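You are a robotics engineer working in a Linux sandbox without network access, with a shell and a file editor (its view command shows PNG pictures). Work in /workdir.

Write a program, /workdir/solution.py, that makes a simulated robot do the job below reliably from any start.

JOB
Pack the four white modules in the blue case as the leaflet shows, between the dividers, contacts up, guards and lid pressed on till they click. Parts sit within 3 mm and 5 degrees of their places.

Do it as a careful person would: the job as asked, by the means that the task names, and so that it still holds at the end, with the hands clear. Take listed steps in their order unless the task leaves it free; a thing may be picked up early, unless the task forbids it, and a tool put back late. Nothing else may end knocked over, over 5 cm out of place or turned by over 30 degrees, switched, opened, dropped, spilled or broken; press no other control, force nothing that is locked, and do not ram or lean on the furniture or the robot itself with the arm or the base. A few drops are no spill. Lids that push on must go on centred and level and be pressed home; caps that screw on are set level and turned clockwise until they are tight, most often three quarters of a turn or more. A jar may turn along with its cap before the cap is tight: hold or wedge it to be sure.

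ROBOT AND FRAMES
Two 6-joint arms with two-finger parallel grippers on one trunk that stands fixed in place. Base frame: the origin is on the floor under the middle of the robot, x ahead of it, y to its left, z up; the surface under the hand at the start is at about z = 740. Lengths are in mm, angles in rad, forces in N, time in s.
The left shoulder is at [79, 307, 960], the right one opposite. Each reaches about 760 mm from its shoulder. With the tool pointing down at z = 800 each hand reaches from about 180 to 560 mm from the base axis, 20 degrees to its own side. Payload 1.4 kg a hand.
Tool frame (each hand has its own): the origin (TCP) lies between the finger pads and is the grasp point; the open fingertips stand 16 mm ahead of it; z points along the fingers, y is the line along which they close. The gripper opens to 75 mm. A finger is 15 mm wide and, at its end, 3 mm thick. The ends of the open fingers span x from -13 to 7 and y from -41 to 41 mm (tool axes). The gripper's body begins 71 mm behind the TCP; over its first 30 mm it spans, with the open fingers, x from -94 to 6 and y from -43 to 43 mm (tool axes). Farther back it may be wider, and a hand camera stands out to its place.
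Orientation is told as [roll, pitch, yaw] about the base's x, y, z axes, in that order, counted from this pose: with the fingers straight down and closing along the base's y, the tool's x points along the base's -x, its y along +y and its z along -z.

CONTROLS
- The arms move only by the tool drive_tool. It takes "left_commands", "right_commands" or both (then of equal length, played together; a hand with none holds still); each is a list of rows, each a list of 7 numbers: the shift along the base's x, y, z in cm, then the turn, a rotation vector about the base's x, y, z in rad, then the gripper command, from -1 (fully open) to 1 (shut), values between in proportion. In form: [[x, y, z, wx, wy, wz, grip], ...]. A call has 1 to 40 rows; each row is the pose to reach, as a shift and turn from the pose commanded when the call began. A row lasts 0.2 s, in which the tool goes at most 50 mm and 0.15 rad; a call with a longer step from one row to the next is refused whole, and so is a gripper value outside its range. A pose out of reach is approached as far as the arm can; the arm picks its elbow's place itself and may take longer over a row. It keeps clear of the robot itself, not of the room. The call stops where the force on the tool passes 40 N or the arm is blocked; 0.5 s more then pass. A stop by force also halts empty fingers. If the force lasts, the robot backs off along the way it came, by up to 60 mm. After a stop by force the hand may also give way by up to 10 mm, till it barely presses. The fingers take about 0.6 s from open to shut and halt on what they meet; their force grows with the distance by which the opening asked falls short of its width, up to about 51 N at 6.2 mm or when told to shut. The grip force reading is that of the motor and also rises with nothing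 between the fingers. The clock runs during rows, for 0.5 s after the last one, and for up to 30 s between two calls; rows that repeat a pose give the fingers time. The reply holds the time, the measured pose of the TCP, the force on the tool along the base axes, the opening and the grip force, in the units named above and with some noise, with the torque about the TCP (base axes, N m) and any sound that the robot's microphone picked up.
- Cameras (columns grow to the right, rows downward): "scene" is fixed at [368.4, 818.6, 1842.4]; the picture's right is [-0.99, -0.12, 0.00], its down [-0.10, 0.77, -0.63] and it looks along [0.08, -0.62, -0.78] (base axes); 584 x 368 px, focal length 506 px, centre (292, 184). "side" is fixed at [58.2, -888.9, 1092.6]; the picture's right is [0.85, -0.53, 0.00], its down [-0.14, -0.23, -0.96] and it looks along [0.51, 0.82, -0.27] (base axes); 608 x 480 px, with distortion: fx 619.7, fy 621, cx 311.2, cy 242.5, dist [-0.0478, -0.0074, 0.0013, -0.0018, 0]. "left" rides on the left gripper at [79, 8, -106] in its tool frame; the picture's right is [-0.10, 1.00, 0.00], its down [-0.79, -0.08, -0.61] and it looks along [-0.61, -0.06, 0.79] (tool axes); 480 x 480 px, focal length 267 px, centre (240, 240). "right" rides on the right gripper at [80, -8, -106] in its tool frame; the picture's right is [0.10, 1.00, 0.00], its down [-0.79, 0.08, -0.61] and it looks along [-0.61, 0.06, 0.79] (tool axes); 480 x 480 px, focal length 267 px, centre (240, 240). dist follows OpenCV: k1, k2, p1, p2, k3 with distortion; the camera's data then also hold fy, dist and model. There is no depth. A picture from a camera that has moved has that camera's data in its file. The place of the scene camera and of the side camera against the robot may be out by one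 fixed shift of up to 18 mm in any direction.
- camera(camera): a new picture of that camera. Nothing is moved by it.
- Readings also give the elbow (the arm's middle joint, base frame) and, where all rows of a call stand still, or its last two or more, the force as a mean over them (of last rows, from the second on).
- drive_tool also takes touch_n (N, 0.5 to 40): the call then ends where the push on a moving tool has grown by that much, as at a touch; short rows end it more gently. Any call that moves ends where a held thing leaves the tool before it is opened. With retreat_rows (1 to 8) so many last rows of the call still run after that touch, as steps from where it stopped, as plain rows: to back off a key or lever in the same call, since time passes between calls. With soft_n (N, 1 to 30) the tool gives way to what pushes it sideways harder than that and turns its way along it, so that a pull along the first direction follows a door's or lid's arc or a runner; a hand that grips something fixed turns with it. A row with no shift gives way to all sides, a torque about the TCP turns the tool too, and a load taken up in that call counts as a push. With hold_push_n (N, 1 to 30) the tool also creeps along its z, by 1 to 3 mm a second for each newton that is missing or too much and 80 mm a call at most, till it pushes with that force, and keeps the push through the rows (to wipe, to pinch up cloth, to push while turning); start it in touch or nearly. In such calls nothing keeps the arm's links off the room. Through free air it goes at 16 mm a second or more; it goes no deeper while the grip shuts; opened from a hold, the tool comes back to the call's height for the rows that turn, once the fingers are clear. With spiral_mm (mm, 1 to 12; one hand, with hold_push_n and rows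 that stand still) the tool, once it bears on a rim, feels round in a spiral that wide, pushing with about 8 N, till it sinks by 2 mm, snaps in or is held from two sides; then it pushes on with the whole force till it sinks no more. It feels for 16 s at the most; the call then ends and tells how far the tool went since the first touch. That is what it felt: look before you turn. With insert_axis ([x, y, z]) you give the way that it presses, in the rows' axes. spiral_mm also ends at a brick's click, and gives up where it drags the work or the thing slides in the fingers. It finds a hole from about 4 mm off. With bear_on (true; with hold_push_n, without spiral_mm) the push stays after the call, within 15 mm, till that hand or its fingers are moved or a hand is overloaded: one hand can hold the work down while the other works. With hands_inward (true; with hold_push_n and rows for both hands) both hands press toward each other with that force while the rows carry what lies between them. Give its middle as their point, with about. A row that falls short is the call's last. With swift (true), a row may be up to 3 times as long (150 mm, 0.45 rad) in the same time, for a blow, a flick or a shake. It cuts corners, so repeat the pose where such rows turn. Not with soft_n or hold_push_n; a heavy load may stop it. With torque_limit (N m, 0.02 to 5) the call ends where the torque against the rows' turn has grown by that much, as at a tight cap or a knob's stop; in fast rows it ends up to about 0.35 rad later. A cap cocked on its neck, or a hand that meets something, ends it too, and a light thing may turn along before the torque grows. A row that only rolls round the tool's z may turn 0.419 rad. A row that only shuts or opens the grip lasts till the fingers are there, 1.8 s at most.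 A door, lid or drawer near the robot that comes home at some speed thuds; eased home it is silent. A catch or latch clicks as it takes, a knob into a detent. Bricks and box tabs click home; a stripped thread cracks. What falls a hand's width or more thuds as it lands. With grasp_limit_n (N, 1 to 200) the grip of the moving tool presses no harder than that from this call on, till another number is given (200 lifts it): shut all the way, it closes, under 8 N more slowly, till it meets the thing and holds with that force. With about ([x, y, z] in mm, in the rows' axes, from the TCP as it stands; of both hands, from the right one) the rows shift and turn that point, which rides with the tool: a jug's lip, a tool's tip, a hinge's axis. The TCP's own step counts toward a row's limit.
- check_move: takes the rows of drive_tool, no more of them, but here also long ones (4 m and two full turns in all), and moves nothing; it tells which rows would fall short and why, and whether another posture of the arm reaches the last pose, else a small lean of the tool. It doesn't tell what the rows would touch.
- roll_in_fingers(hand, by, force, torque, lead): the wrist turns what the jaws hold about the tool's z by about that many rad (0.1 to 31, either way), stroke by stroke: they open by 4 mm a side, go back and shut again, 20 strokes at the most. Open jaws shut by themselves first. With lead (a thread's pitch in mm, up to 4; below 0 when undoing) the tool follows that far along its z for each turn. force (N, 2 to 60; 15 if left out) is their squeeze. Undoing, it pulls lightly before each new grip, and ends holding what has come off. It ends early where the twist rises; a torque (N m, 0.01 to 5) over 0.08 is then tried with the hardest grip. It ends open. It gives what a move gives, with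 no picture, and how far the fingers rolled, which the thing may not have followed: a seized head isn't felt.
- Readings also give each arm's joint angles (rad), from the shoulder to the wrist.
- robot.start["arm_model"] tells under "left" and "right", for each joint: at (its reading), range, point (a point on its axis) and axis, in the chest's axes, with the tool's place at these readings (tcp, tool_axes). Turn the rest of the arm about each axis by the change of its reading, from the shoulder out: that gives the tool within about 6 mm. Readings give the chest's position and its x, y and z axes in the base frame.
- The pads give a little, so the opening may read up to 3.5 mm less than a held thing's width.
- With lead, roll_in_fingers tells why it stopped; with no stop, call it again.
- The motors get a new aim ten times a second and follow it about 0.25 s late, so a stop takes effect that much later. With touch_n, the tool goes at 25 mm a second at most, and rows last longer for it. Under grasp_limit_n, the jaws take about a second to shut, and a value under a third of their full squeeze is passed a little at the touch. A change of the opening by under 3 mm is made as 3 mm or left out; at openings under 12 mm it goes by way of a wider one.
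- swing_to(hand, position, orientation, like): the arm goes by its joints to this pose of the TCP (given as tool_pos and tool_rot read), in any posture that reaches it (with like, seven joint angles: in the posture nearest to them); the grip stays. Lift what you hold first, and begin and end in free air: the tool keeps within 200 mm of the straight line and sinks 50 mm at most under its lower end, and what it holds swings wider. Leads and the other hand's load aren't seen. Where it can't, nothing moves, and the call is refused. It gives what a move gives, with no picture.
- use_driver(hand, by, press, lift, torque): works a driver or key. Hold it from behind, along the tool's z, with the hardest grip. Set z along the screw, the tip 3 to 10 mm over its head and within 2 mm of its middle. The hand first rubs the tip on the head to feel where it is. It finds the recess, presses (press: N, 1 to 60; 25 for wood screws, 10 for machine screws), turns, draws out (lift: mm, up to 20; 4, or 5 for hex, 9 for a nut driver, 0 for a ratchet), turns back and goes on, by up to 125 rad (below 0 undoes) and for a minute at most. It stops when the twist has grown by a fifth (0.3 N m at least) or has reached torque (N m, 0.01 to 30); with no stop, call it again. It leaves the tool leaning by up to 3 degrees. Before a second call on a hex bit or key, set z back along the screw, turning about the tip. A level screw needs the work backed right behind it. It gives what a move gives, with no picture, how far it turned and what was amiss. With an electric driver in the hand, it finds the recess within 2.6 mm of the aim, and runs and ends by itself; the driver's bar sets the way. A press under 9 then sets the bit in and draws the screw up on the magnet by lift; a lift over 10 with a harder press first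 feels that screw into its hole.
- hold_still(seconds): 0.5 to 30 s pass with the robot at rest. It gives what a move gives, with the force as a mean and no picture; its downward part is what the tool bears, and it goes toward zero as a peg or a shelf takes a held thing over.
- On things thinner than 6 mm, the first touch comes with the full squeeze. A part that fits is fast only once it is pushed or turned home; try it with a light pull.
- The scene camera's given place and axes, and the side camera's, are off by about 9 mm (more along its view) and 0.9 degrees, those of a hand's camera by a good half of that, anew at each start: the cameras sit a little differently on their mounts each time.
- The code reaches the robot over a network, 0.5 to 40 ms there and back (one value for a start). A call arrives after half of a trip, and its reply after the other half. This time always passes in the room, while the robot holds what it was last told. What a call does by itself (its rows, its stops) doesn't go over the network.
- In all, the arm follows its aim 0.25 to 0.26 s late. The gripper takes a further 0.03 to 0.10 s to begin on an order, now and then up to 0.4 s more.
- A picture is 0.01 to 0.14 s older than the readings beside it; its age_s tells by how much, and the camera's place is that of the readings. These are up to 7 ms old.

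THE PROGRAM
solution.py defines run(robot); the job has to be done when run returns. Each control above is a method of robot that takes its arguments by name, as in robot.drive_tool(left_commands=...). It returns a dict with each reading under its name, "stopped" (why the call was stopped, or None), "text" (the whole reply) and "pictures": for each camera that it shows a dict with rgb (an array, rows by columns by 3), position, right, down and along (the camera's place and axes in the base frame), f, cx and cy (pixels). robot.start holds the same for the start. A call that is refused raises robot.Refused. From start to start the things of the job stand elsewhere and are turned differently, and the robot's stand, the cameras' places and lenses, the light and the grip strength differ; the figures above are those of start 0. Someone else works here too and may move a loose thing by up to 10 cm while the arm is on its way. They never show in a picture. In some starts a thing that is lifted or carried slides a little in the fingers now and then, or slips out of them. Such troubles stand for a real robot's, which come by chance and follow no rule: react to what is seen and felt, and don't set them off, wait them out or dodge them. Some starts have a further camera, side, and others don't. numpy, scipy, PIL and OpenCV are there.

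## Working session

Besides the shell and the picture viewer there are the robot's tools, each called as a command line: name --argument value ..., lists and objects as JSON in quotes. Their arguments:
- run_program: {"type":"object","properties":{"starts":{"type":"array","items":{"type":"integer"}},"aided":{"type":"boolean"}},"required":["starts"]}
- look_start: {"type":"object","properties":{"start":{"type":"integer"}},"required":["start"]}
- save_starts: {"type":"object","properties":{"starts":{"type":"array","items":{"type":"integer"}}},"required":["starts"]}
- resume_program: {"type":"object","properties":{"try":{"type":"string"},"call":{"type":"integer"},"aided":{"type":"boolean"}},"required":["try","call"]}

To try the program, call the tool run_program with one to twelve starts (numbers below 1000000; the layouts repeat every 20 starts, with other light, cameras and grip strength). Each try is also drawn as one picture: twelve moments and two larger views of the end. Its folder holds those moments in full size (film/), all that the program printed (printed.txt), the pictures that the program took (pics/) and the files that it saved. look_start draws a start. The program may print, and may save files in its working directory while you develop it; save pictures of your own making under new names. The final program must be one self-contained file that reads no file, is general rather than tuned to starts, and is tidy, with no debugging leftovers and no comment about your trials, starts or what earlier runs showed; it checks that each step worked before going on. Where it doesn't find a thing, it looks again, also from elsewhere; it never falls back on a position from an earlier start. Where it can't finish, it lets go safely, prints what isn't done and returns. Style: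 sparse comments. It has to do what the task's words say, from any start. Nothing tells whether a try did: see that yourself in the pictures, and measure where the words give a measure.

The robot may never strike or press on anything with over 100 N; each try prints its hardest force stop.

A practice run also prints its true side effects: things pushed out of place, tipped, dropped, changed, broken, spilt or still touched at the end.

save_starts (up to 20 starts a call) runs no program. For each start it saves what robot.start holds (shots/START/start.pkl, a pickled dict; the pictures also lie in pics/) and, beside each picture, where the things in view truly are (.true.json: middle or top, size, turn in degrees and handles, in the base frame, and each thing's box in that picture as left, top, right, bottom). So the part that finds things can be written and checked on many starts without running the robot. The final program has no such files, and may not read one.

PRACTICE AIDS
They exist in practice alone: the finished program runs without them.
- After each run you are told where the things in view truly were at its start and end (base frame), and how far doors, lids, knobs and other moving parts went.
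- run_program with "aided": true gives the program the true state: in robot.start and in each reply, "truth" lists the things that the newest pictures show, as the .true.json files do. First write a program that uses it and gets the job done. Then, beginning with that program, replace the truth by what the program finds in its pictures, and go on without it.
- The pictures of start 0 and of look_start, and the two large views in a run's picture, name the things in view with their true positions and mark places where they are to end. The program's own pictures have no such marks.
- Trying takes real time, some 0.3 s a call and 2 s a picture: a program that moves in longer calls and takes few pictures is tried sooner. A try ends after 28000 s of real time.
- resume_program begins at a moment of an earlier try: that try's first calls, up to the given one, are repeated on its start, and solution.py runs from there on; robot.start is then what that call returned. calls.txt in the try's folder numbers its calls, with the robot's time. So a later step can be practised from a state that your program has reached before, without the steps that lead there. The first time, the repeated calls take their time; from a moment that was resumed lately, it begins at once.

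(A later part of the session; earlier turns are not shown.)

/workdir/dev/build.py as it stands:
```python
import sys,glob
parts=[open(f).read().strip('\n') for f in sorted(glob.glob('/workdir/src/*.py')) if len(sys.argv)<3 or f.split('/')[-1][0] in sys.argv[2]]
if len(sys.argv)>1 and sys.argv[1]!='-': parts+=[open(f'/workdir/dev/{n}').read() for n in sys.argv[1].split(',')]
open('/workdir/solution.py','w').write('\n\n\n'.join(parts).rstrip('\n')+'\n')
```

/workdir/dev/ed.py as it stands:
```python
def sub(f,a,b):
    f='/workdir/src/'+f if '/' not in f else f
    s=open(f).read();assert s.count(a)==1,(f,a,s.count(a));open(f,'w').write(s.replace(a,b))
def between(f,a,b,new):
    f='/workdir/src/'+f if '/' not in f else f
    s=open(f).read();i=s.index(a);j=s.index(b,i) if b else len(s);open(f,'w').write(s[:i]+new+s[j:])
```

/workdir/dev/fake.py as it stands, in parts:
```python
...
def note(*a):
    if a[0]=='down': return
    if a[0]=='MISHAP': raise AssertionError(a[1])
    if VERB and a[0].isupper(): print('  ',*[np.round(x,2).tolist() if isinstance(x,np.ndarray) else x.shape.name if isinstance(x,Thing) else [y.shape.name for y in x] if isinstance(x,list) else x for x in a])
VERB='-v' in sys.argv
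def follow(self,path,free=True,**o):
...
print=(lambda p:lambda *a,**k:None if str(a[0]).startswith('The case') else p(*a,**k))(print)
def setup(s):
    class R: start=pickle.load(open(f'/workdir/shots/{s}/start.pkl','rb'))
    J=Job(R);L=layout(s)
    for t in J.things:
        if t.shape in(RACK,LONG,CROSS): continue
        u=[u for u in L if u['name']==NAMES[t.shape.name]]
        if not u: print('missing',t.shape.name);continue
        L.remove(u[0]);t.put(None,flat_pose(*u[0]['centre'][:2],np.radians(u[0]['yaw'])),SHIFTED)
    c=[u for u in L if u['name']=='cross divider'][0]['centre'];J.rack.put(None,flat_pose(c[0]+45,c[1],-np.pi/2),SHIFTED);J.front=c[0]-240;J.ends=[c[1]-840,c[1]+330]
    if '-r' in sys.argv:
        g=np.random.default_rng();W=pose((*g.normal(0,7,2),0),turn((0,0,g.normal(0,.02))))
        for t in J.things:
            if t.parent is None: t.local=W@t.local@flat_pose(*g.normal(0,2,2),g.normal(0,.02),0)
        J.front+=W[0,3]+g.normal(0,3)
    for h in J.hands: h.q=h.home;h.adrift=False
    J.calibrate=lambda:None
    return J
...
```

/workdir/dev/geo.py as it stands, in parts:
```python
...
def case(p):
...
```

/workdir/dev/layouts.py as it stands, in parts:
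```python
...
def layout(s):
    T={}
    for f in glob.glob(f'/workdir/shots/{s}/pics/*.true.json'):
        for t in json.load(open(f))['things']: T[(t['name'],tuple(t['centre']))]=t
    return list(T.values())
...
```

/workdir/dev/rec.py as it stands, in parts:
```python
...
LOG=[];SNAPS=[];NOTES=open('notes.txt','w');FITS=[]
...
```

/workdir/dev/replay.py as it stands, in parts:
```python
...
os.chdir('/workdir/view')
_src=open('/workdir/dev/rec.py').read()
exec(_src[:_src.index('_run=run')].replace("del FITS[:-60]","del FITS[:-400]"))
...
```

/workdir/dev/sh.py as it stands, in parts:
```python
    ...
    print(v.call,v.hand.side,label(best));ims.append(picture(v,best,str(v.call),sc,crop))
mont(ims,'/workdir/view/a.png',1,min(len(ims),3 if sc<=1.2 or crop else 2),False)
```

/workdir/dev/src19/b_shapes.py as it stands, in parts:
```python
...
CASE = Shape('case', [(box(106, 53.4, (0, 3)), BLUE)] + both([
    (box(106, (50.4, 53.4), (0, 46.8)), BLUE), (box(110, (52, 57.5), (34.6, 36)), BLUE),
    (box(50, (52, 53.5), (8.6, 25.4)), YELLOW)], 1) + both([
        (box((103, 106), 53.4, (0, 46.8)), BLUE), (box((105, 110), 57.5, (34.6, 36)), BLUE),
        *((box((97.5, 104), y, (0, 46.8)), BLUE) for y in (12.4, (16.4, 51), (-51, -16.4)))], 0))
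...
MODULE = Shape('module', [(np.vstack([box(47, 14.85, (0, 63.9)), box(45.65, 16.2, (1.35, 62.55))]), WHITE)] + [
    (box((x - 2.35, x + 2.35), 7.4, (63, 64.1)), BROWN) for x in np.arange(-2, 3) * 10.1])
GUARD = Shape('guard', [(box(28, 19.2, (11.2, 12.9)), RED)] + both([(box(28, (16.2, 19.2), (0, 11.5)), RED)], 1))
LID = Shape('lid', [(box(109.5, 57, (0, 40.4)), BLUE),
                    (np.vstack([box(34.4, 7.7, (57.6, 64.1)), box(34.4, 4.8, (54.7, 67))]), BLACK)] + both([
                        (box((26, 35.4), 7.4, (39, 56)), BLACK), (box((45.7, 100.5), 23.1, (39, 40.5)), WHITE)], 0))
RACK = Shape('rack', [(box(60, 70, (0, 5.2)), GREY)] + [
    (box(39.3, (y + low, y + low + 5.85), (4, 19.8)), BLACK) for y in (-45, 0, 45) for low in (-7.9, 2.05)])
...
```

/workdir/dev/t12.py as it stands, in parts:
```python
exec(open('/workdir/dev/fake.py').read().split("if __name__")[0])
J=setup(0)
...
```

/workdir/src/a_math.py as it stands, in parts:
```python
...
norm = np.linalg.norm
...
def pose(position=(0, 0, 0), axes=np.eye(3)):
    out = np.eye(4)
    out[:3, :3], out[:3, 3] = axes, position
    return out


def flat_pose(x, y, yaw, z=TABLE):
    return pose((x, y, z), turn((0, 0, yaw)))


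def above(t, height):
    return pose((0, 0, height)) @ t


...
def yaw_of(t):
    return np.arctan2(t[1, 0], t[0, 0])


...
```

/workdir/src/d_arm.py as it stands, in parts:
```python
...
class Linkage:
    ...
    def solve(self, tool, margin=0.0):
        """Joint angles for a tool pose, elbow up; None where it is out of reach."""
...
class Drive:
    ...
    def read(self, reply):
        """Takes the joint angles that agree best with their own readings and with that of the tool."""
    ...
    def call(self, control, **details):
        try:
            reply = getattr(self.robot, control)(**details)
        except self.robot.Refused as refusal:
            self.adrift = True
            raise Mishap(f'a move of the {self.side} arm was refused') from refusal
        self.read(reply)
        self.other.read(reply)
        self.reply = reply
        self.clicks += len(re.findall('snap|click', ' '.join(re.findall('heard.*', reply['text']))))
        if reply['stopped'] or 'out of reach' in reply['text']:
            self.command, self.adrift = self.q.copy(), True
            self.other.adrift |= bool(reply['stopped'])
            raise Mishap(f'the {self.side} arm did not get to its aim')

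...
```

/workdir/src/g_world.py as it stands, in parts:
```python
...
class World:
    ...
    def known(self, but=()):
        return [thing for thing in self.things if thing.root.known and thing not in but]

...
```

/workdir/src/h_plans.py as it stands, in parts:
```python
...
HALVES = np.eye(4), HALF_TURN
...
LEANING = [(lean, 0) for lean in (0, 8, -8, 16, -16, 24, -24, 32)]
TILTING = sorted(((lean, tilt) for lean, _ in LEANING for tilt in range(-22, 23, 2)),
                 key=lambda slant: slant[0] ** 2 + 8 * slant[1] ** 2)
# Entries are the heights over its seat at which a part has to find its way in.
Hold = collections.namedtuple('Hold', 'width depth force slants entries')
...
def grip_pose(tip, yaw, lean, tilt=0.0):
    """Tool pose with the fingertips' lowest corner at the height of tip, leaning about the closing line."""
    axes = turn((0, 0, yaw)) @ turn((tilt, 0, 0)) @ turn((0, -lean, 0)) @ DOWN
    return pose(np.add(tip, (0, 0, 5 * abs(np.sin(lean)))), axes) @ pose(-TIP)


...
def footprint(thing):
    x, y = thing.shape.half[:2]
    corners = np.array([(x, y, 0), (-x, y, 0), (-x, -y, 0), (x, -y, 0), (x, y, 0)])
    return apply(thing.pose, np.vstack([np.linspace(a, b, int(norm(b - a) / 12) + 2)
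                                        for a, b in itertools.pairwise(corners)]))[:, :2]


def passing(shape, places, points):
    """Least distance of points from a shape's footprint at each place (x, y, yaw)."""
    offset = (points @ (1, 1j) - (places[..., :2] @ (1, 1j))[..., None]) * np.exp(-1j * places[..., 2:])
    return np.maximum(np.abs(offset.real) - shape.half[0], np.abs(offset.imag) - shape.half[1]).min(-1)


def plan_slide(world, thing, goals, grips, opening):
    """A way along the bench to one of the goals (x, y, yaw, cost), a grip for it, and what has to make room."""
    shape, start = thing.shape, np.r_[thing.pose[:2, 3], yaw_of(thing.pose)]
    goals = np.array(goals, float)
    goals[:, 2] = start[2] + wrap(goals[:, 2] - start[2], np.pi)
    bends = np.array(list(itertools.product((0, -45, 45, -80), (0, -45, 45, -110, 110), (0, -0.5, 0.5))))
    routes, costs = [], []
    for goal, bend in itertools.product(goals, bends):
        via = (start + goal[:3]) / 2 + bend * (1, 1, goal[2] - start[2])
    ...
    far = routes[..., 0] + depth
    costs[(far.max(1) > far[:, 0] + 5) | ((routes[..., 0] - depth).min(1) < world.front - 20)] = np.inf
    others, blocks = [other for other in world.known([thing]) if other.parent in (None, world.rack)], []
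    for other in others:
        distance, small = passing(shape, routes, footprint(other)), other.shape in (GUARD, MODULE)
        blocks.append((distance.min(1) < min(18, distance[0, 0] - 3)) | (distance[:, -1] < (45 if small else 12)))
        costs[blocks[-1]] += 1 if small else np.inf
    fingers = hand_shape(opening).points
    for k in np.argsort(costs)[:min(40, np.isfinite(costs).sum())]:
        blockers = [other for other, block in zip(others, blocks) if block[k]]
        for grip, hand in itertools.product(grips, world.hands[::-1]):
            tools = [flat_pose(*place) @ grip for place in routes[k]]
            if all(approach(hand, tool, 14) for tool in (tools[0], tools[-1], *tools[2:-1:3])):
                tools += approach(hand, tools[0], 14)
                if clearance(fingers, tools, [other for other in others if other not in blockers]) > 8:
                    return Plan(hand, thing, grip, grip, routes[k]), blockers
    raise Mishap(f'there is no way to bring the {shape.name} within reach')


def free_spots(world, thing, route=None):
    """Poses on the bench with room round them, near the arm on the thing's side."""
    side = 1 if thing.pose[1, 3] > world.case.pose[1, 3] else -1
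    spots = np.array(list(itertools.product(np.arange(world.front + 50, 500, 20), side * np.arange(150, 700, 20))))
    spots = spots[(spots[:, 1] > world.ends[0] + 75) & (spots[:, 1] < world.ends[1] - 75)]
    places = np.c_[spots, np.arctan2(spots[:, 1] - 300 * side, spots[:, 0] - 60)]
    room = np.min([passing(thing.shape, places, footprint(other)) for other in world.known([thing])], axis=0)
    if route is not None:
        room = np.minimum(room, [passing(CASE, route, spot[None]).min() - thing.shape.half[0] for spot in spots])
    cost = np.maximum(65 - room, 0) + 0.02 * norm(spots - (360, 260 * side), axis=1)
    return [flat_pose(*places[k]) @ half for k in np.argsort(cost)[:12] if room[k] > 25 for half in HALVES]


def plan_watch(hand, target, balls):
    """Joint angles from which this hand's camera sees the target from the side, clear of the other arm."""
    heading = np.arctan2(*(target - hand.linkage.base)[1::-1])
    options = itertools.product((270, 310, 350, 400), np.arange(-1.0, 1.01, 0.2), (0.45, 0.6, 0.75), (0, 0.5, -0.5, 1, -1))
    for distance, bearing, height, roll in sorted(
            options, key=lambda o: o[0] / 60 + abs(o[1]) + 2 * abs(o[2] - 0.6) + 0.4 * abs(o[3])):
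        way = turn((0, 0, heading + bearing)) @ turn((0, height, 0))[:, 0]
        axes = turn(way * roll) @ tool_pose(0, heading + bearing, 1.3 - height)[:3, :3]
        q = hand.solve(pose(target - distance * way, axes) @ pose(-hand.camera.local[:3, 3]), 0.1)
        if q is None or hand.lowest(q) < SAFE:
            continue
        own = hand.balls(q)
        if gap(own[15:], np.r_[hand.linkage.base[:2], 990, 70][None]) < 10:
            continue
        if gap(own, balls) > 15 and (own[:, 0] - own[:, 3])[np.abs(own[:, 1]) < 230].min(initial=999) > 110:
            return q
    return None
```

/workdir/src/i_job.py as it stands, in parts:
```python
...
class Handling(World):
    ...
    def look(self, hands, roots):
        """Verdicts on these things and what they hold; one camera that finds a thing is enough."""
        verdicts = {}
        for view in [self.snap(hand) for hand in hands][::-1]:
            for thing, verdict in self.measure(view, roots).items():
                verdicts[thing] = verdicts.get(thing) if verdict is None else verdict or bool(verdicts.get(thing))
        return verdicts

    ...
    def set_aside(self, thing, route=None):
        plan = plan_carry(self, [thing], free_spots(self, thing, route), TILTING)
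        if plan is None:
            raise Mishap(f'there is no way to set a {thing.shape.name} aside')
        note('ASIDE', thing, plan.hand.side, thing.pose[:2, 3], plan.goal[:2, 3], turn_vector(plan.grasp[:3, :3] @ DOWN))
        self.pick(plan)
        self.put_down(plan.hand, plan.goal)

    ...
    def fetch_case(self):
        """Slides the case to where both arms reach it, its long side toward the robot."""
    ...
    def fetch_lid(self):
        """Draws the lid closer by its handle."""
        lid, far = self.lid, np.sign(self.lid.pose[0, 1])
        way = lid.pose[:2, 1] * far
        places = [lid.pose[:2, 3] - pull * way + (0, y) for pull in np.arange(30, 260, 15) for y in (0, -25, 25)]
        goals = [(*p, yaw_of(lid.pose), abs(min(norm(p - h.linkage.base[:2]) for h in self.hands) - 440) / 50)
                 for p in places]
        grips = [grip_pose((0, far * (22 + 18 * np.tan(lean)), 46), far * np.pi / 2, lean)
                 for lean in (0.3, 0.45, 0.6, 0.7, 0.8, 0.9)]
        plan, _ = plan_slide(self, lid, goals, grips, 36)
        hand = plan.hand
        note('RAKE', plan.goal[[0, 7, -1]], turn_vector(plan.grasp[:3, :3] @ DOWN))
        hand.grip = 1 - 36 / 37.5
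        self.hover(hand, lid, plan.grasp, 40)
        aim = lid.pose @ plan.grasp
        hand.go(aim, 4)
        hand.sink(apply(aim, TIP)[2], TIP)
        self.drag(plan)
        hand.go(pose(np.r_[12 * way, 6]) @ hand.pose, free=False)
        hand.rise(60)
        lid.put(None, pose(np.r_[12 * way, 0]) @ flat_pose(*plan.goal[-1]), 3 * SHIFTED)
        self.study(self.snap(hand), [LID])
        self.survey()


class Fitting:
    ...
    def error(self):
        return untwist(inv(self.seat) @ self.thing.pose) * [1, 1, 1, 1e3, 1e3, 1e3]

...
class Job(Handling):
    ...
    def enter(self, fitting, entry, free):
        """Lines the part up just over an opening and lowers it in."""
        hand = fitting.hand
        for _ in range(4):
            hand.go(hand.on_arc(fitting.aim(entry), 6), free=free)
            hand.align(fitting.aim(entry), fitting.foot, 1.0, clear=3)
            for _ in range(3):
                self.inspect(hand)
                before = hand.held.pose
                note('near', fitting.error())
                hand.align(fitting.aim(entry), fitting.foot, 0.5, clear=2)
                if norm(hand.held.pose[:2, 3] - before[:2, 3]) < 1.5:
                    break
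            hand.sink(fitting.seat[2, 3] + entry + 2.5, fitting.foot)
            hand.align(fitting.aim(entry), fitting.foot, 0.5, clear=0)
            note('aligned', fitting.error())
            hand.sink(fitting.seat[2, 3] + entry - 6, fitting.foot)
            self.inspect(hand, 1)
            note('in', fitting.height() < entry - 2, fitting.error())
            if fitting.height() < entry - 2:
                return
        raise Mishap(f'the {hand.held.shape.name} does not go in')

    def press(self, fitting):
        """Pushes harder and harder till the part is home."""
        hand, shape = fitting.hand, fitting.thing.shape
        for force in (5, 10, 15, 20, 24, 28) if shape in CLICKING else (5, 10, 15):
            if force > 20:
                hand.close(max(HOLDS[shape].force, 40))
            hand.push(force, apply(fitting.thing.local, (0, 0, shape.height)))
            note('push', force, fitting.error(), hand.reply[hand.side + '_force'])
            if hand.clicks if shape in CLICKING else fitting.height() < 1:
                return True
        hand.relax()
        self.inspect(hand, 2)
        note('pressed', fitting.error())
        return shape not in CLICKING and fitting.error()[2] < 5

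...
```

```bash
cd /workdir && cat > /tmp/e.py <<'EOF'
exec(open('/workdir/dev/ed.py').read())
between('h_plans.py','TILTING = sorted','# Entries are','''TILTING = sorted(itertools.product((0, 8, -8, 16, -16), range(-22, 23, 2)), key=lambda s: s[0] ** 2 + 3 * s[1] ** 2)
ANYHOW = [(lean, tilt) for tilt in (0, 4, -4, 8, -8, 12, -12) for lean, _ in LEANING]
''')
sub('i_job.py','free_spots(self, thing, route), TILTING)','free_spots(self, thing, route), ANYHOW)')
EOF
python3 /tmp/e.py; cat > dev/lay.py <<'EOF'
import sys
args=[int(a) for a in sys.argv[1:]];sys.argv=sys.argv[:1];__name__='x'
exec(open('/workdir/dev/fake.py').read())
def plot(J,extra=()):
    im=np.full((560,1100,3),255,np.uint8);P=lambda p:tuple(np.round([450-p[1]*.9,620-p[0]*.75-60]).astype(int))
    P=lambda p:(int(450-p[1]*.8),int(660-p[0]*.8))
    for h in J.hands:
        for r in(520,580,640): cv2.circle(im,P(h.linkage.base),int(r*.8),(220,220,220),1)
    cv2.line(im,P((J.front,J.ends[0])),P((J.front,J.ends[1])),(0,150,0),1)
    for t in J.things:
        if t.parent is None: cv2.polylines(im,[np.array([P(p) for p in footprint(t)])],True,{CASE:(200,0,0),LID:(200,150,0),GUARD:(0,0,255),MODULE:(90,90,90),RACK:(0,0,0)}[t.shape],2)
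    return cv2.resize(im[:480],None,fx=.7,fy=.7,interpolation=cv2.INTER_AREA)
if args:
    ims=[]
    for s in args:
        J=setup(s);im=plot(J);cv2.putText(im,str(s),(5,20),0,.6,(0,0,0));ims.append(im);print(s,'front',J.front,'case',J.case.pose[:2,3],np.degrees(yaw_of(J.case.pose)),'lid',J.lid.pose[:2,3])
    cv2.imwrite('/workdir/view/a.png',np.vstack(ims))
EOF
python3 dev/lay.py 11 15 16; python3 dev/fake.py 11 15 16 -v
```

```text
11 front 210.0 case [ 465. -310.] -88.0 lid [ 615. -581.]
15 front 210.0 case [ 462. -311.] -75.0 lid [ 559. -593.]
16 front 310.0 case [532. -99.] -90.0 lid [ 700. -373.]
   SLIDE right [[465.0, -310.0, -1.54], [325.0, -202.5, -1.55], [345.0, -5.0, -1.57]] ['module', 'guard', 'guard', 'guard', 'guard']
   ASIDE module right [271.0, -339.0] [260.0, -450.0] [0.0, 0.0, 0.0]
   SLIDE right [[465.0, -310.0, -1.54], [325.0, -202.5, -1.55], [345.0, -5.0, -1.57]] ['guard', 'guard', 'guard', 'guard']
   ASIDE guard left [341.0, -176.0] [360.0, 230.0] [0.0, -0.56, 0.0]
   SLIDE right [[465.0, -310.0, -1.54], [325.0, -202.5, -1.55], [345.0, -5.0, -1.57]] ['guard', 'guard', 'guard']
   ASIDE guard left [318.0, -105.0] [480.0, 210.0] [0.0, 0.0, 0.0]
   SLIDE right [[465.0, -310.0, -1.54], [325.0, -202.5, -1.55], [345.0, -5.0, -1.57]] ['guard', 'guard']
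   ASIDE guard left [303.0, 21.0] [260.0, 230.0] [0.0, 0.0, 0.0]
   SLIDE right [[465.0, -310.0, -1.54], [325.0, -202.5, -1.55], [345.0, -5.0, -1.57]] ['guard']
   ASIDE guard left [304.0, 98.0] [320.0, 170.0] [0.0, 0.0, 0.0]
   SLIDE right [[465.0, -310.0, -1.54], [325.0, -212.5, -1.55], [345.0, -25.0, -1.57]] []
   PACK long divider right [540.0, -20.0, 748.0] [-0.43, 0.27, -3.08]
   PACK long divider right [495.0, -20.0, 748.0] [-0.22, 0.16, -3.12]
   PACK cross divider right [450.0, -20.0, 748.0] [-0.0, -0.05, 3.14]
   PACK module right [256.97, -447.73, 740.0] [0.0, 0.0, 0.0]
   PACK module right [435.0, -534.0, 740.0] [0.0, 0.0, 0.0]
   PACK module right [294.0, -576.0, 740.0] [0.0, 0.0, 0.0]
   PACK module right [328.0, -657.0, 740.0] [0.0, 0.0, 0.0]
   PACK guard left [356.97, 230.71, 740.0] [0.0, -0.14, 0.0]
   PACK guard left [477.92, 210.45, 740.0] [0.0, 0.0, 0.0]
   PACK guard left [255.72, 231.5, 740.0] [0.0, 0.0, 0.0]
   PACK guard left [317.12, 171.44, 740.0] [0.0, 0.0, 0.0]
   RAKE [[615.0, -581.0, -1.94], [523.98, -558.56, -1.94], [432.95, -536.12, -1.94]] [0.63, -0.63, 1.48]
   PACK lid right [444.15, -540.42, 740.0] [0.0, 0.0, 0.0]
11 ok gap 18 aside 5 drag 2 blind 0 9s gL32/0 lR16/10 lR8/6 cR0/2 gL8/0
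   SLIDE right [[462.0, -311.0, -1.31], [323.5, -158.0, -1.44], [345.0, -5.0, -1.57]] ['guard', 'guard', 'guard', 'guard']
   ASIDE guard left [307.0, -201.0] [340.0, 230.0] [0.22, -0.22, -3.12]
   SLIDE right [[462.0, -311.0, -1.31], [323.5, -158.0, -1.44], [345.0, -5.0, -1.57]] ['guard', 'guard', 'guard']
   ASIDE guard right [334.0, -81.0] [260.0, 170.0] [0.0, 0.0, 0.0]
   SLIDE right [[462.0, -311.0, -1.31], [358.5, -213.0, -1.44], [345.0, -25.0, -1.57]] ['guard', 'guard']
   ASIDE guard left [342.0, 3.0] [480.0, 230.0] [0.0, 0.0, 0.0]
   SLIDE right [[462.0, -311.0, -1.31], [358.5, -213.0, -1.44], [345.0, -25.0, -1.57]] ['guard']
   ASIDE guard left [440.0, 122.0] [420.0, 150.0] [0.0, 0.0, 0.0]
   SLIDE right [[462.0, -311.0, -1.31], [358.5, -223.0, -1.31], [345.0, -45.0, -1.57]] []
   PACK long divider right [540.0, -20.0, 748.0] [-0.43, 0.27, -3.08]
   PACK long divider right [495.0, -20.0, 748.0] [-0.22, 0.16, -3.12]
   PACK cross divider right [450.0, -20.0, 748.0] [-0.0, -0.05, 3.14]
   PACK module right [284.0, -401.0, 740.0] [0.0, 0.0, 0.0]
   PACK module right [268.0, -521.0, 740.0] [0.0, 0.0, 0.0]
   PACK module right [388.0, -617.0, 740.0] [0.0, 0.0, 0.0]
   PACK module right [363.0, -688.0, 740.0] [0.22, -0.0, 3.13]
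   PACK guard right [259.16, 168.42, 740.0] [0.0, 0.0, 0.0]
   PACK guard left [477.88, 230.35, 740.0] [0.0, 0.0, 0.0]
   PACK guard left [417.82, 150.91, 740.0] [0.0, 0.0, 0.0]
   PACK guard left [336.88, 230.78, 740.0] [0.0, 0.0, 3.14]
   RAKE [[559.0, -593.0, -1.55], [484.01, -581.81, -1.55], [409.02, -570.62, -1.55]] [0.47, -0.47, 1.52]
   PACK lid right [421.02, -570.41, 740.0] [0.0, 0.0, 0.0]
15 ok gap 15 aside 4 drag 2 blind 0 8s gL8/8 lR16/10 lR8/6 cR0/2 mR8/0
   SLIDE right [[532.0, -99.0, -1.57], [454.0, -52.0, -1.57], [376.0, -5.0, -1.57]] ['guard', 'guard']
   ASIDE guard left [387.0, -2.0] [360.0, 330.0] [0.0, 0.0, 0.0]
   SLIDE right [[532.0, -99.0, -1.57], [454.0, -52.0, -1.57], [376.0, -5.0, -1.57]] ['guard']
   ASIDE guard left [356.0, 134.0] [480.0, 330.0] [0.0, 0.0, 0.0]
   SLIDE right [[532.0, -99.0, -1.57], [454.0, -52.0, -1.57], [376.0, -5.0, -1.57]] []
   PACK long divider left [640.0, 180.0, 748.0] [-0.0, -0.55, 3.09]
   PACK long divider left [595.0, 180.0, 748.0] [-0.22, -0.22, 3.12]
   PACK cross divider left [550.0, 180.0, 748.0] [0.0, 0.0, 3.14]
   PACK module right [429.0, -293.0, 740.0] [0.0, 0.0, 0.0]
   PACK module right [460.0, -396.0, 740.0] [0.0, 0.0, 0.0]
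   PACK module right [543.0, -248.0, 740.0] [0.0, -0.14, 0.0]
   PACK module right [429.0, -485.0, 740.0] [0.0, 0.0, 3.14]
   PACK guard left [356.92, 329.69, 740.0] [0.0, -0.14, 0.0]
   PACK guard left [477.83, 329.85, 740.0] [0.0, 0.0, 0.0]
   PACK guard left [347.0, 209.0, 740.0] [0.0, 0.0, 0.0]
   PACK guard left [461.0, 195.0, 740.0] [0.0, 0.0, 0.0]
   RAKE [[700.0, -373.0, -1.64], [595.26, -378.18, -1.64], [490.51, -383.35, -1.64]] [0.7, -0.7, 1.45]
   PACK lid right [502.48, -384.19, 740.0] [0.0, 0.0, 0.0]
16 ok gap 14 aside 2 drag 2 blind 0 6s lL0/20 lL8/8 mR8/0 gL8/0
```

View /workdir/view/a.png

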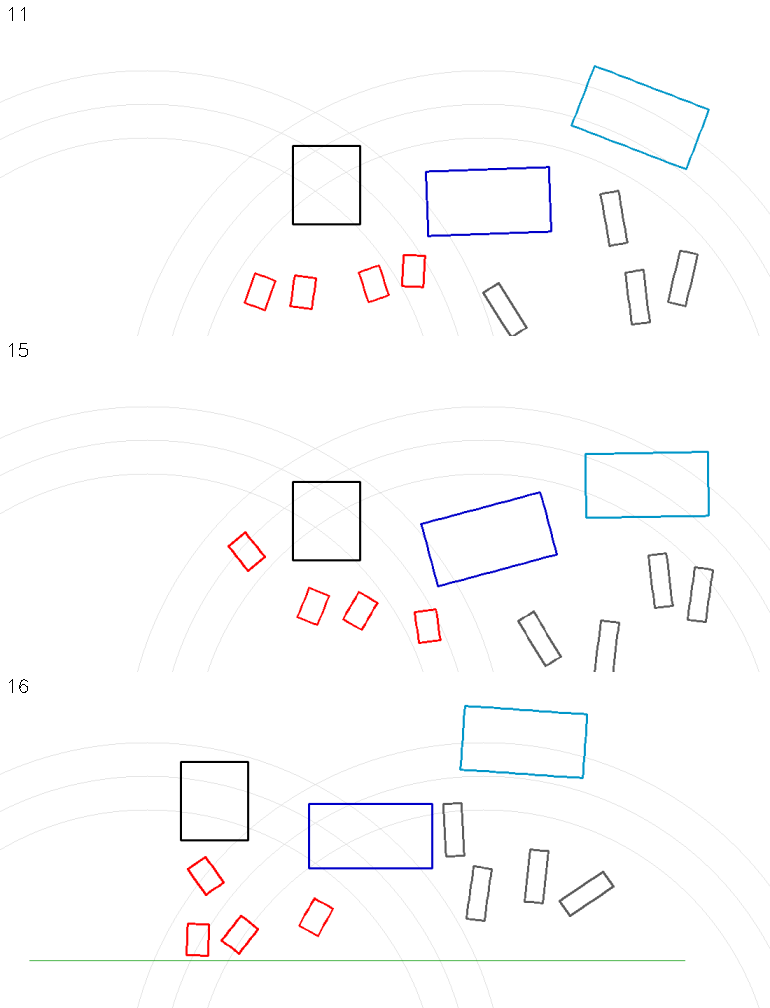

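```bash
cd /workdir && cat > /tmp/e.py <<'EOF'
exec(open('/workdir/dev/ed.py').read())
sub('h_plans.py','''    for k in np.argsort(costs)[:min(40, np.isfinite(costs).sum())]:
''','''    # Only the three best ways to each goal are worth a look.
    best = (np.argsort(costs.reshape(len(goals), -1))[:, :3] + len(bends) * np.arange(len(goals))[:, None]).ravel()
    for k in sorted(best[np.isfinite(costs[best])], key=costs.__getitem__):
''')
between('h_plans.py','def free_spots','def plan_watch','''def free_spots(world, thing, route=None):
    """Poses on the bench with room round them, the best few before each arm."""
    found = []
    for side in (1, -1):
        spots = np.array(list(itertools.product(np.arange(world.front + 50, 500, 20), side * np.arange(150, 700, 20))))
        places = np.c_[spots, np.arctan2(spots[:, 1] - 300 * side, spots[:, 0] - 60)]
        room = np.min([passing(thing.shape, places, footprint(other)) for other in world.known([thing])], axis=0)
        room[(spots[:, 1] < world.ends[0] + 75) | (spots[:, 1] > world.ends[1] - 75)] = 0
        if route is not None:
            room = np.minimum(room, [passing(CASE, route, spot[None]).min() - thing.shape.half[0] for spot in spots])
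        cost = np.maximum(65 - room, 0) + 0.02 * norm(spots - (360, 260 * side), axis=1)
        found += [(cost[k], flat_pose(*places[k])) for k in np.argsort(cost)[:8] if room[k] > 25]
    return [spot @ half for _, spot in sorted(found, key=lambda item: item[0]) for half in HALVES]


''')
s=open('/workdir/dev/fake.py').read()
s=s.replace("g=np.random.default_rng();","g=np.random.default_rng(s);").replace("f'/workdir/shots/{s}/start.pkl'","f'/workdir/shots/{s%20}/start.pkl'").replace("L=layout(s)","L=layout(s%20)")
open('/workdir/dev/fake.py','w').write(s)
EOF
python3 /tmp/e.py; (python3 dev/fake.py -r $(seq 11 20 300) $(seq 16 20 200) > /tmp/f1.txt 2>&1 &  python3 dev/fake.py -r $(seq 15 20 300) $(seq 216 20 400) > /tmp/f2.txt 2>&1; wait); cat /tmp/f1.txt /tmp/f2.txt | cut -c1-150
```

```text
11 ok gap 11 aside 5 drag 2 blind 0 12s gR8/0 lL16/13 lL16/4 cL8/0 gL8/0 gR16/0
31 ok gap 15 aside 5 drag 2 blind 0 12s gR8/0 lR16/12 lR8/8 cR0/4 gR8/0
51 ok gap 15 aside 5 drag 2 blind 0 12s gR8/0 lR16/10 lR8/4 gR8/0
71 ok gap 18 aside 5 drag 2 blind 0 10s gR8/0 lR16/12 lR8/6 cR0/2 gL8/0 gR16/0
91 ok gap 15 aside 5 drag 2 blind 0 11s gR8/0 lR16/10 lR8/6 cR0/2 gR16/0
111 ok gap 15 aside 5 drag 2 blind 0 11s gR8/0 lR16/10 lR8/6 cR0/2 gR8/0
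131 ok gap 15 aside 5 drag 2 blind 0 10s gR8/0 lR16/10 lR8/6 cR0/4 gR16/0
151 ok gap 15 aside 5 drag 2 blind 0 12s gR8/0 lR8/10 lR8/0 gR16/0
171 ok gap 18 aside 5 drag 2 blind 0 11s gR8/0 lR16/12 lR8/8 cR0/4 gL8/0 gR16/0
191 ok gap 18 aside 5 drag 2 blind 0 11s gR8/0 lR16/12 lR8/8 cR0/4 gL8/0 gR16/0
211 ok gap 15 aside 5 drag 2 blind 0 11s gR8/0 lR16/8 lR8/2 gR8/0
231 ok gap 15 aside 5 drag 2 blind 0 12s gR8/0 lL16/12 lL8/8 cL0/4 gR8/0
251 ok gap 13 aside 5 drag 2 blind 0 11s lR16/12 lR8/6 cR0/2
271 ok gap 15 aside 5 drag 2 blind 0 11s gR8/0 lR16/10 lR8/6 cR0/4 gR16/0
291 ok gap 15 aside 5 drag 2 blind 0 11s gR8/0 lR16/10 lR8/6 gR16/0
16 ok gap 11 aside 1 drag 2 blind 0 7s lL0/16 lL0/8 mR8/0 gL16/0 gL8/0
36 ok gap 15 aside 2 drag 2 blind 0 7s lL0/18 lL0/8 mR8/0 gL8/0
56 ok gap 10 aside 1 drag 2 blind 0 7s lL0/16 lL0/6 mR8/0 gL16/0 gL8/0
76 ok gap 10 aside 1 drag 2 blind 0 7s lL0/16 lL0/6 mR8/0 gL16/0 gL8/0
96 ok gap 15 aside 2 drag 2 blind 0 7s lL0/18 lL0/8 mR8/0 gL8/0
116 ok gap 14 aside 2 drag 2 blind 0 7s lL0/18 lL8/6 mR8/0 gL8/0
136 ok gap 14 aside 2 drag 2 blind 0 6s lL0/18 lL8/6 mR8/0 gL8/0
156 ok gap 15 aside 2 drag 2 blind 0 7s lL8/18 lL8/8 mR8/0 gL8/0
176 ok gap 14 aside 2 drag 2 blind 0 7s lL0/20 lL0/10 mR8/0 gL8/0
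196 ok gap 12 aside 1 drag 2 blind 0 6s lL0/16 lL0/6 mR16/0 gL16/0 gL8/0
15 ok gap 15 aside 4 drag 2 blind 0 10s lR16/8 lR8/4 mR8/0
35 ok gap 15 aside 4 drag 2 blind 0 9s lR16/10 lR8/6 cR0/4 mR8/0
55 ok gap 12 aside 4 drag 2 blind 0 10s gL8/0 lR8/4 lR8/0 mR16/0
75 ok gap 15 aside 4 drag 2 blind 0 9s lR16/10 lR8/6 cR0/2 mR8/0
95 ok gap 16 aside 4 drag 2 blind 0 10s lL16/12 lR8/8 cL8/0 mR16/0
115 ok gap 12 aside 4 drag 2 blind 0 9s lR16/10 lR8/4 mR16/0
135 ok gap 18 aside 4 drag 2 blind 0 9s gL8/0 lR16/2 lR8/6 cR0/2 mR8/0
155 ok gap 16 aside 4 drag 2 blind 0 9s gL8/0 lR16/0 lR8/4 mR16/0
175 ok gap 16 aside 4 drag 2 blind 0 9s lR16/13 lR8/8 cR0/4 mR16/0
195 ok gap 18 aside 4 drag 2 blind 0 9s lR16/12 lR8/8 cR0/4 mR8/0
215 ok gap 16 aside 4 drag 2 blind 0 9s gL8/0 lR16/0 lR8/6 mR16/0
235 ok gap 6 aside 3 drag 2 blind 0 9s lR16/17 lR16/8 cR8/4 mR8/0 mR16/0
255 ok gap 13 aside 4 drag 2 blind 0 9s lR16/13 lR8/8 cR0/4 mR16/0
275 ok gap 15 aside 4 drag 2 blind 0 9s lR8/6 lR8/6 cR0/2 mR8/0
295 ok gap 15 aside 3 drag 2 blind 0 9s lR16/13 lL8/8 cL8/0 mR8/0
216 ok gap 11 aside 1 drag 2 blind 0 6s lL0/18 lL0/8 mR16/0 gL16/0 gL8/0
236 ok gap 14 aside 2 drag 2 blind 0 7s lL0/20 lL8/8 mR8/0 mR16/0 gL8/0
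256 AssertionError(Mishap('there is no way to bring the lid within reach')) gap 14 aside 2 drag 1 blind 0 7s lL0/18 lL8/6 mR8/0 mR16/0 gL8/0
276 ok gap 15 aside 2 drag 2 blind 0 8s lL0/20 lL0/10 mR8/0 gL8/0
296 ok gap 16 aside 2 drag 2 blind 0 8s lL0/18 lL0/8 mR8/0 gL8/0
316 ok gap 15 aside 2 drag 2 blind 0 7s lL0/18 lL8/6 mR8/0 gL8/0
336 ok gap 14 aside 2 drag 2 blind 0 7s lL0/18 lL0/8 mR8/0 gL8/0
356 ok gap 14 aside 2 drag 2 blind 0 7s lL0/18 lL0/8 mR8/0 gL8/0
376 AssertionError(Mishap('there is no way to bring the lid within reach')) gap 14 aside 2 drag 1 blind 0 7s lL0/20 lL8/8 mR8/0 mR16/0 gL8/0
396 ok gap 14 aside 2 drag 2 blind 0 7s lL0/20 lL8/8 mR8/0 gL8/0
```

```bash
cd /workdir && python3 dev/fake.py -r -v 256 376 | grep -E "PACK lid|RAKE|ok|Assert"; grep -h RAKE runs/019_*/notes.txt | cut -c1-200; cat > /tmp/t.py <<'EOF'
import sys;sys.argv=sys.argv[:1]+['-r'];__name__='x'
exec(open('/workdir/dev/fake.py').read())
for s in (256,376,16):
    J=setup(s);lid=J.lid;far=np.sign(lid.pose[0,1]);print(lid.pose[:2,3],yaw_of(lid.pose))
    for lean in (0.7,.8,.9,1.0,1.1):
        g=grip_pose((0, far * (22 + 18 * np.tan(lean)), 46), far * np.pi / 2, lean)
        print(lean,[J.right.linkage.solve(above(pose((-d,0,0))@lid.pose@g,h),-.3) for d,h in((0,0),(0,14),(60,0),(150,0))])
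EOF
python3 /tmp/t.py
```

```text
256 AssertionError(Mishap('there is no way to bring the lid within reach')) gap 14 aside 2 drag 1 blind 0 6s lL0/18 lL8/6 mR8/0 mR16/0 gL8/0
376 AssertionError(Mishap('there is no way to bring the lid within reach')) gap 14 aside 2 drag 1 blind 0 6s lL0/20 lL8/8 mR8/0 mR16/0 gL8/0
747 RAKE [[ 592.83 -436.99    1.42] [ 540.93 -416.57    1.42] [ 489.03 -396.14    1.42]] [-0.35 -0.35 -1.54]
604 RAKE [[ 601.66 -395.59    1.55] [ 549.17 -381.95    1.55] [ 496.68 -368.3     1.55]] [-0.35 -0.35 -1.54]
630 RAKE [[ 623.59 -546.03    1.16] [ 547.85 -500.82    1.16] [ 472.11 -455.61    1.16]] [-0.55 -0.55 -1.5 ]
632 RAKE [[ 634.73 -550.04    1.16] [ 545.2  -523.93    1.16] [ 455.67 -497.83    1.16]] [-0.63 -0.63 -1.48]
775 RAKE [[ 633.59 -561.25    1.25] [ 548.06 -520.74    1.25] [ 462.52 -480.24    1.25]] [-0.63 -0.63 -1.48]
746 RAKE [[ 603.12 -418.52    1.41] [ 543.85 -421.68    1.41] [ 484.58 -424.83    1.41]] [-0.35 -0.35 -1.54]
755 RAKE [[ 581.93 -515.68    1.36] [ 523.28 -490.53    1.36] [ 464.63 -465.39    1.36]] [-0.47 -0.47 -1.52]
[ 723.4 -352.6] -1.5738204162690594
0.7 [None, None, array([-0.1,  1.2,  0.8,  0.4,  1.5, -0.1]), array([-0.1,  0.8,  1.6,  0.1,  1.5, -0.1])]
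0.8 [None, None, array([-0.1,  1.1,  1. ,  0.2,  1.5, -0.1]), array([-0.1,  0.8,  1.7, -0.1,  1.5, -0.1])]
0.9 [None, None, array([-0.1,  1.1,  1.2, -0. ,  1.5, -0.1]), array([-0.1,  0.8,  1.8, -0.3,  1.5, -0.1])]
1.0 [array([-0.1,  1.3,  0.7,  0.1,  1.5, -0. ]), array([-0.1,  1.3,  0.7,  0.2,  1.5, -0. ]), array([-0.1,  1. ,  1.3, -0.2,  1.5, -0.1]), array([-0.1,  0.8,  1.9, -0.5,  1.5, -0.1])]
1.1 [array([-0.1,  1.3,  0.8, -0.1,  1.5, -0. ]), array([-0.1,  1.3,  0.8, -0.1,  1.5, -0. ]), array([-0.1,  1. ,  1.4, -0.4,  1.5, -0. ]), array([-0.1,  0.8,  1.9, -0.7,  1.5, -0.1])]
[ 718.5 -363.3] -1.5982645478592603
0.7 [None, None, array([-0.1,  1.2,  0.9,  0.4,  1.5, -0.1]), array([-0.1,  0.8,  1.6,  0.1,  1.5, -0.1])]
0.8 [None, None, array([-0.1,  1.1,  1.1,  0.2,  1.5, -0.1]), array([-0.1,  0.7,  1.7, -0.1,  1.5, -0.1])]
0.9 [array([-0.1,  1.4,  0.4,  0.4,  1.5, -0. ]), array([-0.1,  1.4,  0.4,  0.4,  1.5, -0. ]), array([-0.1,  1. ,  1.2, -0. ,  1.5, -0.1]), array([-0.1,  0.7,  1.8, -0.3,  1.5, -0.1])]
1.0 [array([-0.1,  1.3,  0.7,  0.1,  1.5, -0. ]), array([-0.1,  1.3,  0.7,  0.1,  1.5, -0. ]), array([-0.1,  1. ,  1.3, -0.2,  1.5, -0. ]), array([-0.1,  0.8,  1.9, -0.5,  1.5, -0.1])]
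1.1 [array([-0.1,  1.3,  0.9, -0.1,  1.5, -0. ]), array([-0.1,  1.3,  0.9, -0.1,  1.5, -0. ]), array([-0.1,  1. ,  1.4, -0.4,  1.5, -0. ]), array([-0.1,  0.8,  1.9, -0.7,  1.5, -0.1])]
[ 702.7 -355. ] -1.6483193846703215
0.7 [None, None, array([-0.1,  1.1,  1.1,  0.3,  1.6, -0. ]), array([-0.1,  0.7,  1.7,  0. ,  1.5, -0. ])]
0.8 [array([-0.1,  1.4,  0.4,  0.5,  1.6, -0. ]), array([-0.1,  1.4,  0.4,  0.6,  1.6, -0. ]), array([-0.1,  1. ,  1.2,  0.1,  1.6, -0. ]), array([-0.1,  0.7,  1.8, -0.2,  1.5, -0. ])]
0.9 [array([-0.1,  1.3,  0.8,  0.2,  1.6, -0. ]), array([-0.1,  1.2,  0.8,  0.2,  1.6, -0. ]), array([-0.1,  1. ,  1.4, -0.1,  1.6, -0. ]), array([-0.1,  0.7,  1.9, -0.4,  1.5, -0. ])]
1.0 [array([-0.1,  1.2,  1. , -0. ,  1.6, -0. ]), array([-0.1,  1.2,  1. ,  0. ,  1.6, -0. ]), array([-0.1,  1. ,  1.5, -0.3,  1.6, -0. ]), array([-0.1,  0.7,  2. , -0.5,  1.5, -0. ])]
1.1 [array([-0.1,  1.2,  1.1, -0.2,  1.6, -0. ]), array([-0.1,  1.2,  1.1, -0.2,  1.6, -0. ]), array([-0.1,  1. ,  1.5, -0.5,  1.6, -0. ]), array([-0.1,  0.8,  2. , -0.7,  1.5, -0. ])]
```

```bash
cd /workdir && cat > /tmp/e.py <<'EOF'
exec(open('/workdir/dev/ed.py').read())
sub('i_job.py','(0.3, 0.45, 0.6, 0.7, 0.8, 0.9)]','(0.3, 0.45, 0.6, 0.7, 0.8, 0.9, 1.0)]')
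sub('i_job.py',' @ self.thing.pose) * [1, 1, 1, 1e3, 1e3, 1e3]',' @ self.thing.pose)')
s=open('/workdir/src/i_job.py').read()
s='\n'.join(l.replace('fitting.error()','fitting.error() * MILLI').replace(", hand.reply[hand.side + '_force']",'') if l.strip().startswith('note(') else l for l in s.split('\n'))
open('/workdir/src/i_job.py','w').write(s)
sub('d_arm.py','        self.reply = reply\n','')
sub('/workdir/dev/rec.py',"LOG=[];","MILLI=np.repeat([1,1e3],3);LOG=[];")
sub('/workdir/dev/fake.py',"VERB='-v'","MILLI=1;VERB='-v'")
open('/workdir/dev/build.py','w').write('''import sys,glob
parts=[open(f).read().strip('\\n') for f in sorted(glob.glob('/workdir/src/*.py'))]
if len(sys.argv)>1: parts+=[open(f'/workdir/dev/{n}').read() for n in sys.argv[1].split(',')]
else: parts=['\\n'.join(l for l in p.split('\\n') if not l.strip().startswith('note(')) for p in parts]
open('/workdir/solution.py','w').write('\\n\\n\\n'.join(parts).rstrip('\\n')+'\\n')
''')
EOF
python3 /tmp/e.py; python3 dev/build.py; python3 -c "import ast;ast.parse(open('solution.py').read())"; grep -c note solution.py; (python3 dev/fake.py -r 256 376 $(seq 420 429) > /tmp/f1.txt 2>&1 &  python3 dev/fake.py -r $(seq 430 439) > /tmp/f2.txt 2>&1; wait); cat /tmp/f1.txt /tmp/f2.txt | cut -c1-130; python3 dev/build.py rec.py
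```

```text
0
256 ok gap 14 aside 2 drag 2 blind 0 6s lL0/18 lL8/6 mR8/0 mR16/0 gL8/0
376 ok gap 14 aside 2 drag 2 blind 0 6s lL0/20 lL8/8 mR8/0 mR16/0 gL8/0
420 ok gap 17 aside 1 drag 2 blind 0 7s lL0/22 lL0/12 cL0/2 gL16/0 gR16/0
421 ok gap 14 aside 2 drag 2 blind 0 7s lL0/20 lL0/10 mR8/0 gL8/0
422 ok gap 14 aside 2 drag 2 blind 0 6s gL8/0 lL0/20 lL0/10 mR8/0 gL8/0
423 ok gap 15 aside 3 drag 2 blind 0 7s lL8/12 lL0/4 gL8/0
424 ok gap 15 aside 2 drag 2 blind 0 7s lL0/14 lL0/4 mR16/0 mR16/4 mR8/0 gL8/0
425 AssertionError(Mishap('there is no way to set a guard aside')) gap 310 aside 2 drag 0 blind 0 1s 
426 ok gap 14 aside 2 drag 2 blind 0 7s lL0/2 gR8/0
427 ok gap 12 aside 3 drag 2 blind 0 9s lL8/10 lL0/2
428 ok gap 13 aside 2 drag 2 blind 0 6s lL0/22 lL0/14 cL0/4 mR8/0
429 ok gap 12 aside 2 drag 2 blind 0 6s lL0/22 lL16/13 cL8/0 mR16/0 gL8/0
430 ok gap 14 aside 2 drag 2 blind 0 7s lL0/8 mR8/0 gL8/0
431 ok gap 13 aside 5 drag 2 blind 0 10s gR8/0 lR16/13 lR16/4 cL8/0 gL8/0 gR16/0
432 ok gap 16 aside 2 drag 2 blind 0 7s lL0/22 lL0/12 cL0/2 mR8/0 gL8/0 gL8/0
433 ok gap 12 aside 2 drag 2 blind 0 7s lL0/12 lL0/2 gL8/0
434 ok gap 10 aside 2 drag 2 blind 0 6s lL0/18 lL0/8 mR8/0 gL16/0
435 ok gap 16 aside 4 drag 2 blind 0 7s lR16/12 lR8/6 cR0/2 mR16/0
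436 ok gap 11 aside 1 drag 2 blind 0 6s lL0/18 lL0/8 mR8/0 gL16/0 gL8/0
437 ok gap 14 aside 2 drag 2 blind 0 8s lL0/12 lL0/2 mR8/0 gL8/0
438 ok gap 13 aside 2 drag 2 blind 0 6s lL0/20 lL0/10 mR8/0
439 ok gap 15 aside 2 drag 2 blind 0 6s lL0/18 lL8/6 mR8/0 mR16/0 gL8/0
```

```bash
cd /workdir && python3 dev/fake.py -r -v 425 | head -5; python3 dev/fake.py -v 5 | head -5; (python3 dev/fake.py -r $(seq 5 20 200) > /tmp/f1.txt 2>&1 &  python3 dev/fake.py -r $(seq 205 20 400) > /tmp/f2.txt 2>&1; wait); cat /tmp/f1.txt /tmp/f2.txt | cut -c1-130
```

```text
   SLIDE right [[588.11, -140.8, 0.9], [487.34, -92.9, 1.24], [386.58, -45.0, 1.57]] ['guard', 'guard']
   ASIDE guard right [377.65, -107.78] [370.58, -610.0] [0.0, 0.0, 0.0]
   SLIDE right [[588.11, -140.8, 0.9], [487.34, -92.9, 1.24], [386.58, -45.0, 1.57]] ['guard']
425 AssertionError(Mishap('there is no way to set a guard aside')) gap 310 aside 2 drag 0 blind 0 1s 
   SLIDE right [[573.0, -143.0, 0.87], [474.5, -94.0, 1.22], [376.0, -45.0, 1.57]] ['guard', 'guard']
   ASIDE guard right [361.0, -108.0] [360.0, -630.0] [0.0, 0.0, 0.0]
   SLIDE right [[573.0, -143.0, 0.87], [474.5, -94.0, 1.22], [376.0, -45.0, 1.57]] ['guard']
   ASIDE guard left [536.0, 31.0] [360.0, 290.0] [0.07, -0.42, -0.01]
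   SLIDE right [[573.0, -143.0, 0.87], [474.5, -94.0, 1.22], [376.0, -45.0, 1.57]] []
5 ok gap 14 aside 3 drag 2 blind 0 7s gL16/0 lL8/20 lL0/12 cL0/2 mR8/0 mR16/0 gL8/0
25 ok gap 16 aside 2 drag 2 blind 0 6s gR16/12 lL0/22 lL8/16 cL0/2 mR16/0 gL8/0 gL16/0
45 ok gap 15 aside 2 drag 2 blind 0 7s gL16/0 lL0/20 lL8/14 mR16/0 gL8/0 gL16/0
65 ok gap 16 aside 2 drag 2 blind 0 7s gL24/0 lL0/18 lL0/8 mR8/0 mR16/0 gL8/0 gL16/0
85 ok gap 15 aside 4 drag 2 blind 0 7s gR24/11 lL8/22 lL0/16 cL0/6 mR8/0 mR16/0 gL8/0
105 ok gap 16 aside 2 drag 2 blind 0 7s gL16/12 lL0/20 lL0/10 mR8/0 mR16/0 gL16/0
125 ok gap 15 aside 3 drag 2 blind 0 7s gL24/4 lL0/18 lL0/8 mR16/0 gL16/0
145 ok gap 16 aside 3 drag 2 blind 0 7s gL24/4 lL0/22 lL0/12 cL0/2 mR8/0 gL16/0
165 AssertionError(Mishap('there is no way to set a guard aside')) gap 306 aside 2 drag 0 blind 0 2s 
185 ok gap 16 aside 2 drag 2 blind 0 7s gL24/7 lL0/22 lL8/14 cL0/2 mR24/0 gL8/0 gL16/0
205 ok gap 13 aside 2 drag 2 blind 0 6s gL16/12 lL0/18 lL0/8 mR8/0 mR16/0 gL16/0
225 ok gap 15 aside 4 drag 2 blind 0 7s gR8/0 gL24/4 lL8/22 lL0/16 cL0/6 mR8/0 mR16/0 gL8/0
245 ok gap 15 aside 2 drag 2 blind 0 6s gL24/11 lL0/20 lL0/10 mR8/0 mR24/0 gL16/0
265 ok gap 16 aside 2 drag 2 blind 0 7s gL16/4 lL0/20 lL0/10 mR16/0 gL8/0 gL16/0
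285 ok gap 16 aside 3 drag 2 blind 0 7s gL24/4 lL0/22 lL0/14 cL0/4 mR16/0 gL8/0 gL16/0
305 ok gap 16 aside 2 drag 2 blind 0 7s gL24/0 lL0/22 lL8/16 cL0/2 mR24/0 gL8/0 gL16/0
325 ok gap 16 aside 2 drag 2 blind 0 6s gL24/11 lL0/20 lL0/10 mR16/0 gL8/0 gL16/0
345 ok gap 16 aside 2 drag 2 blind 0 7s gL16/4 lL0/20 lL0/10 mR16/0 gL8/0 gL16/0
365 ok gap 16 aside 2 drag 2 blind 0 6s gL24/7 lL0/22 lL0/12 cL0/2 mR16/0 gL8/0 gL16/0
385 ok gap 16 aside 2 drag 2 blind 0 7s gL16/0 lL0/22 lL0/12 cL0/2 mR16/0 gL8/0 gL16/0
```

```bash
cd /workdir && cat > /tmp/t.py <<'EOF'
import sys;sys.argv=sys.argv[:1];__name__='x'
exec(open('/workdir/dev/fake.py').read())
src=open('/workdir/src/h_plans.py').read()
src=src[src.index('def plan_slide'):src.index('def free_spots')].replace("        for grip, hand in","        print(round(costs[k],2),routes[k][[7,-1]].round(2).tolist(),[b.pose[:2,3].round() for b in blockers],[passing(shape,routes[k],footprint(o)).round().tolist() for o in blockers[1:]])\n        for grip, hand in")
exec(src)
J=setup(5);STAT=dict(gap=999,rows=0,leans=[])
J.set_aside=lambda *a:sys.exit()
J.fetch_case()
EOF
python3 /tmp/t.py | head -20; python3 dev/lay.py 5 9
```

```text
2.95 [[474.5, -94.0, 1.22], [376.0, -45.0, 1.57]] [array([ 361., -108.]), array([536.,  31.])] [[49.0, 28.0, 12.0, 8.0, 4.0, 3.0, 4.0, 4.0, 2.0, -2.0, -3.0, 16.0, 36.0, 55.0, 72.0]]
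5 front 310.0 case [ 573. -143.] 50.0 lid [ 604. -395.]
9 front 260.0 case [ 439. -264.] 165.0 lid [ 658. -514.]
```

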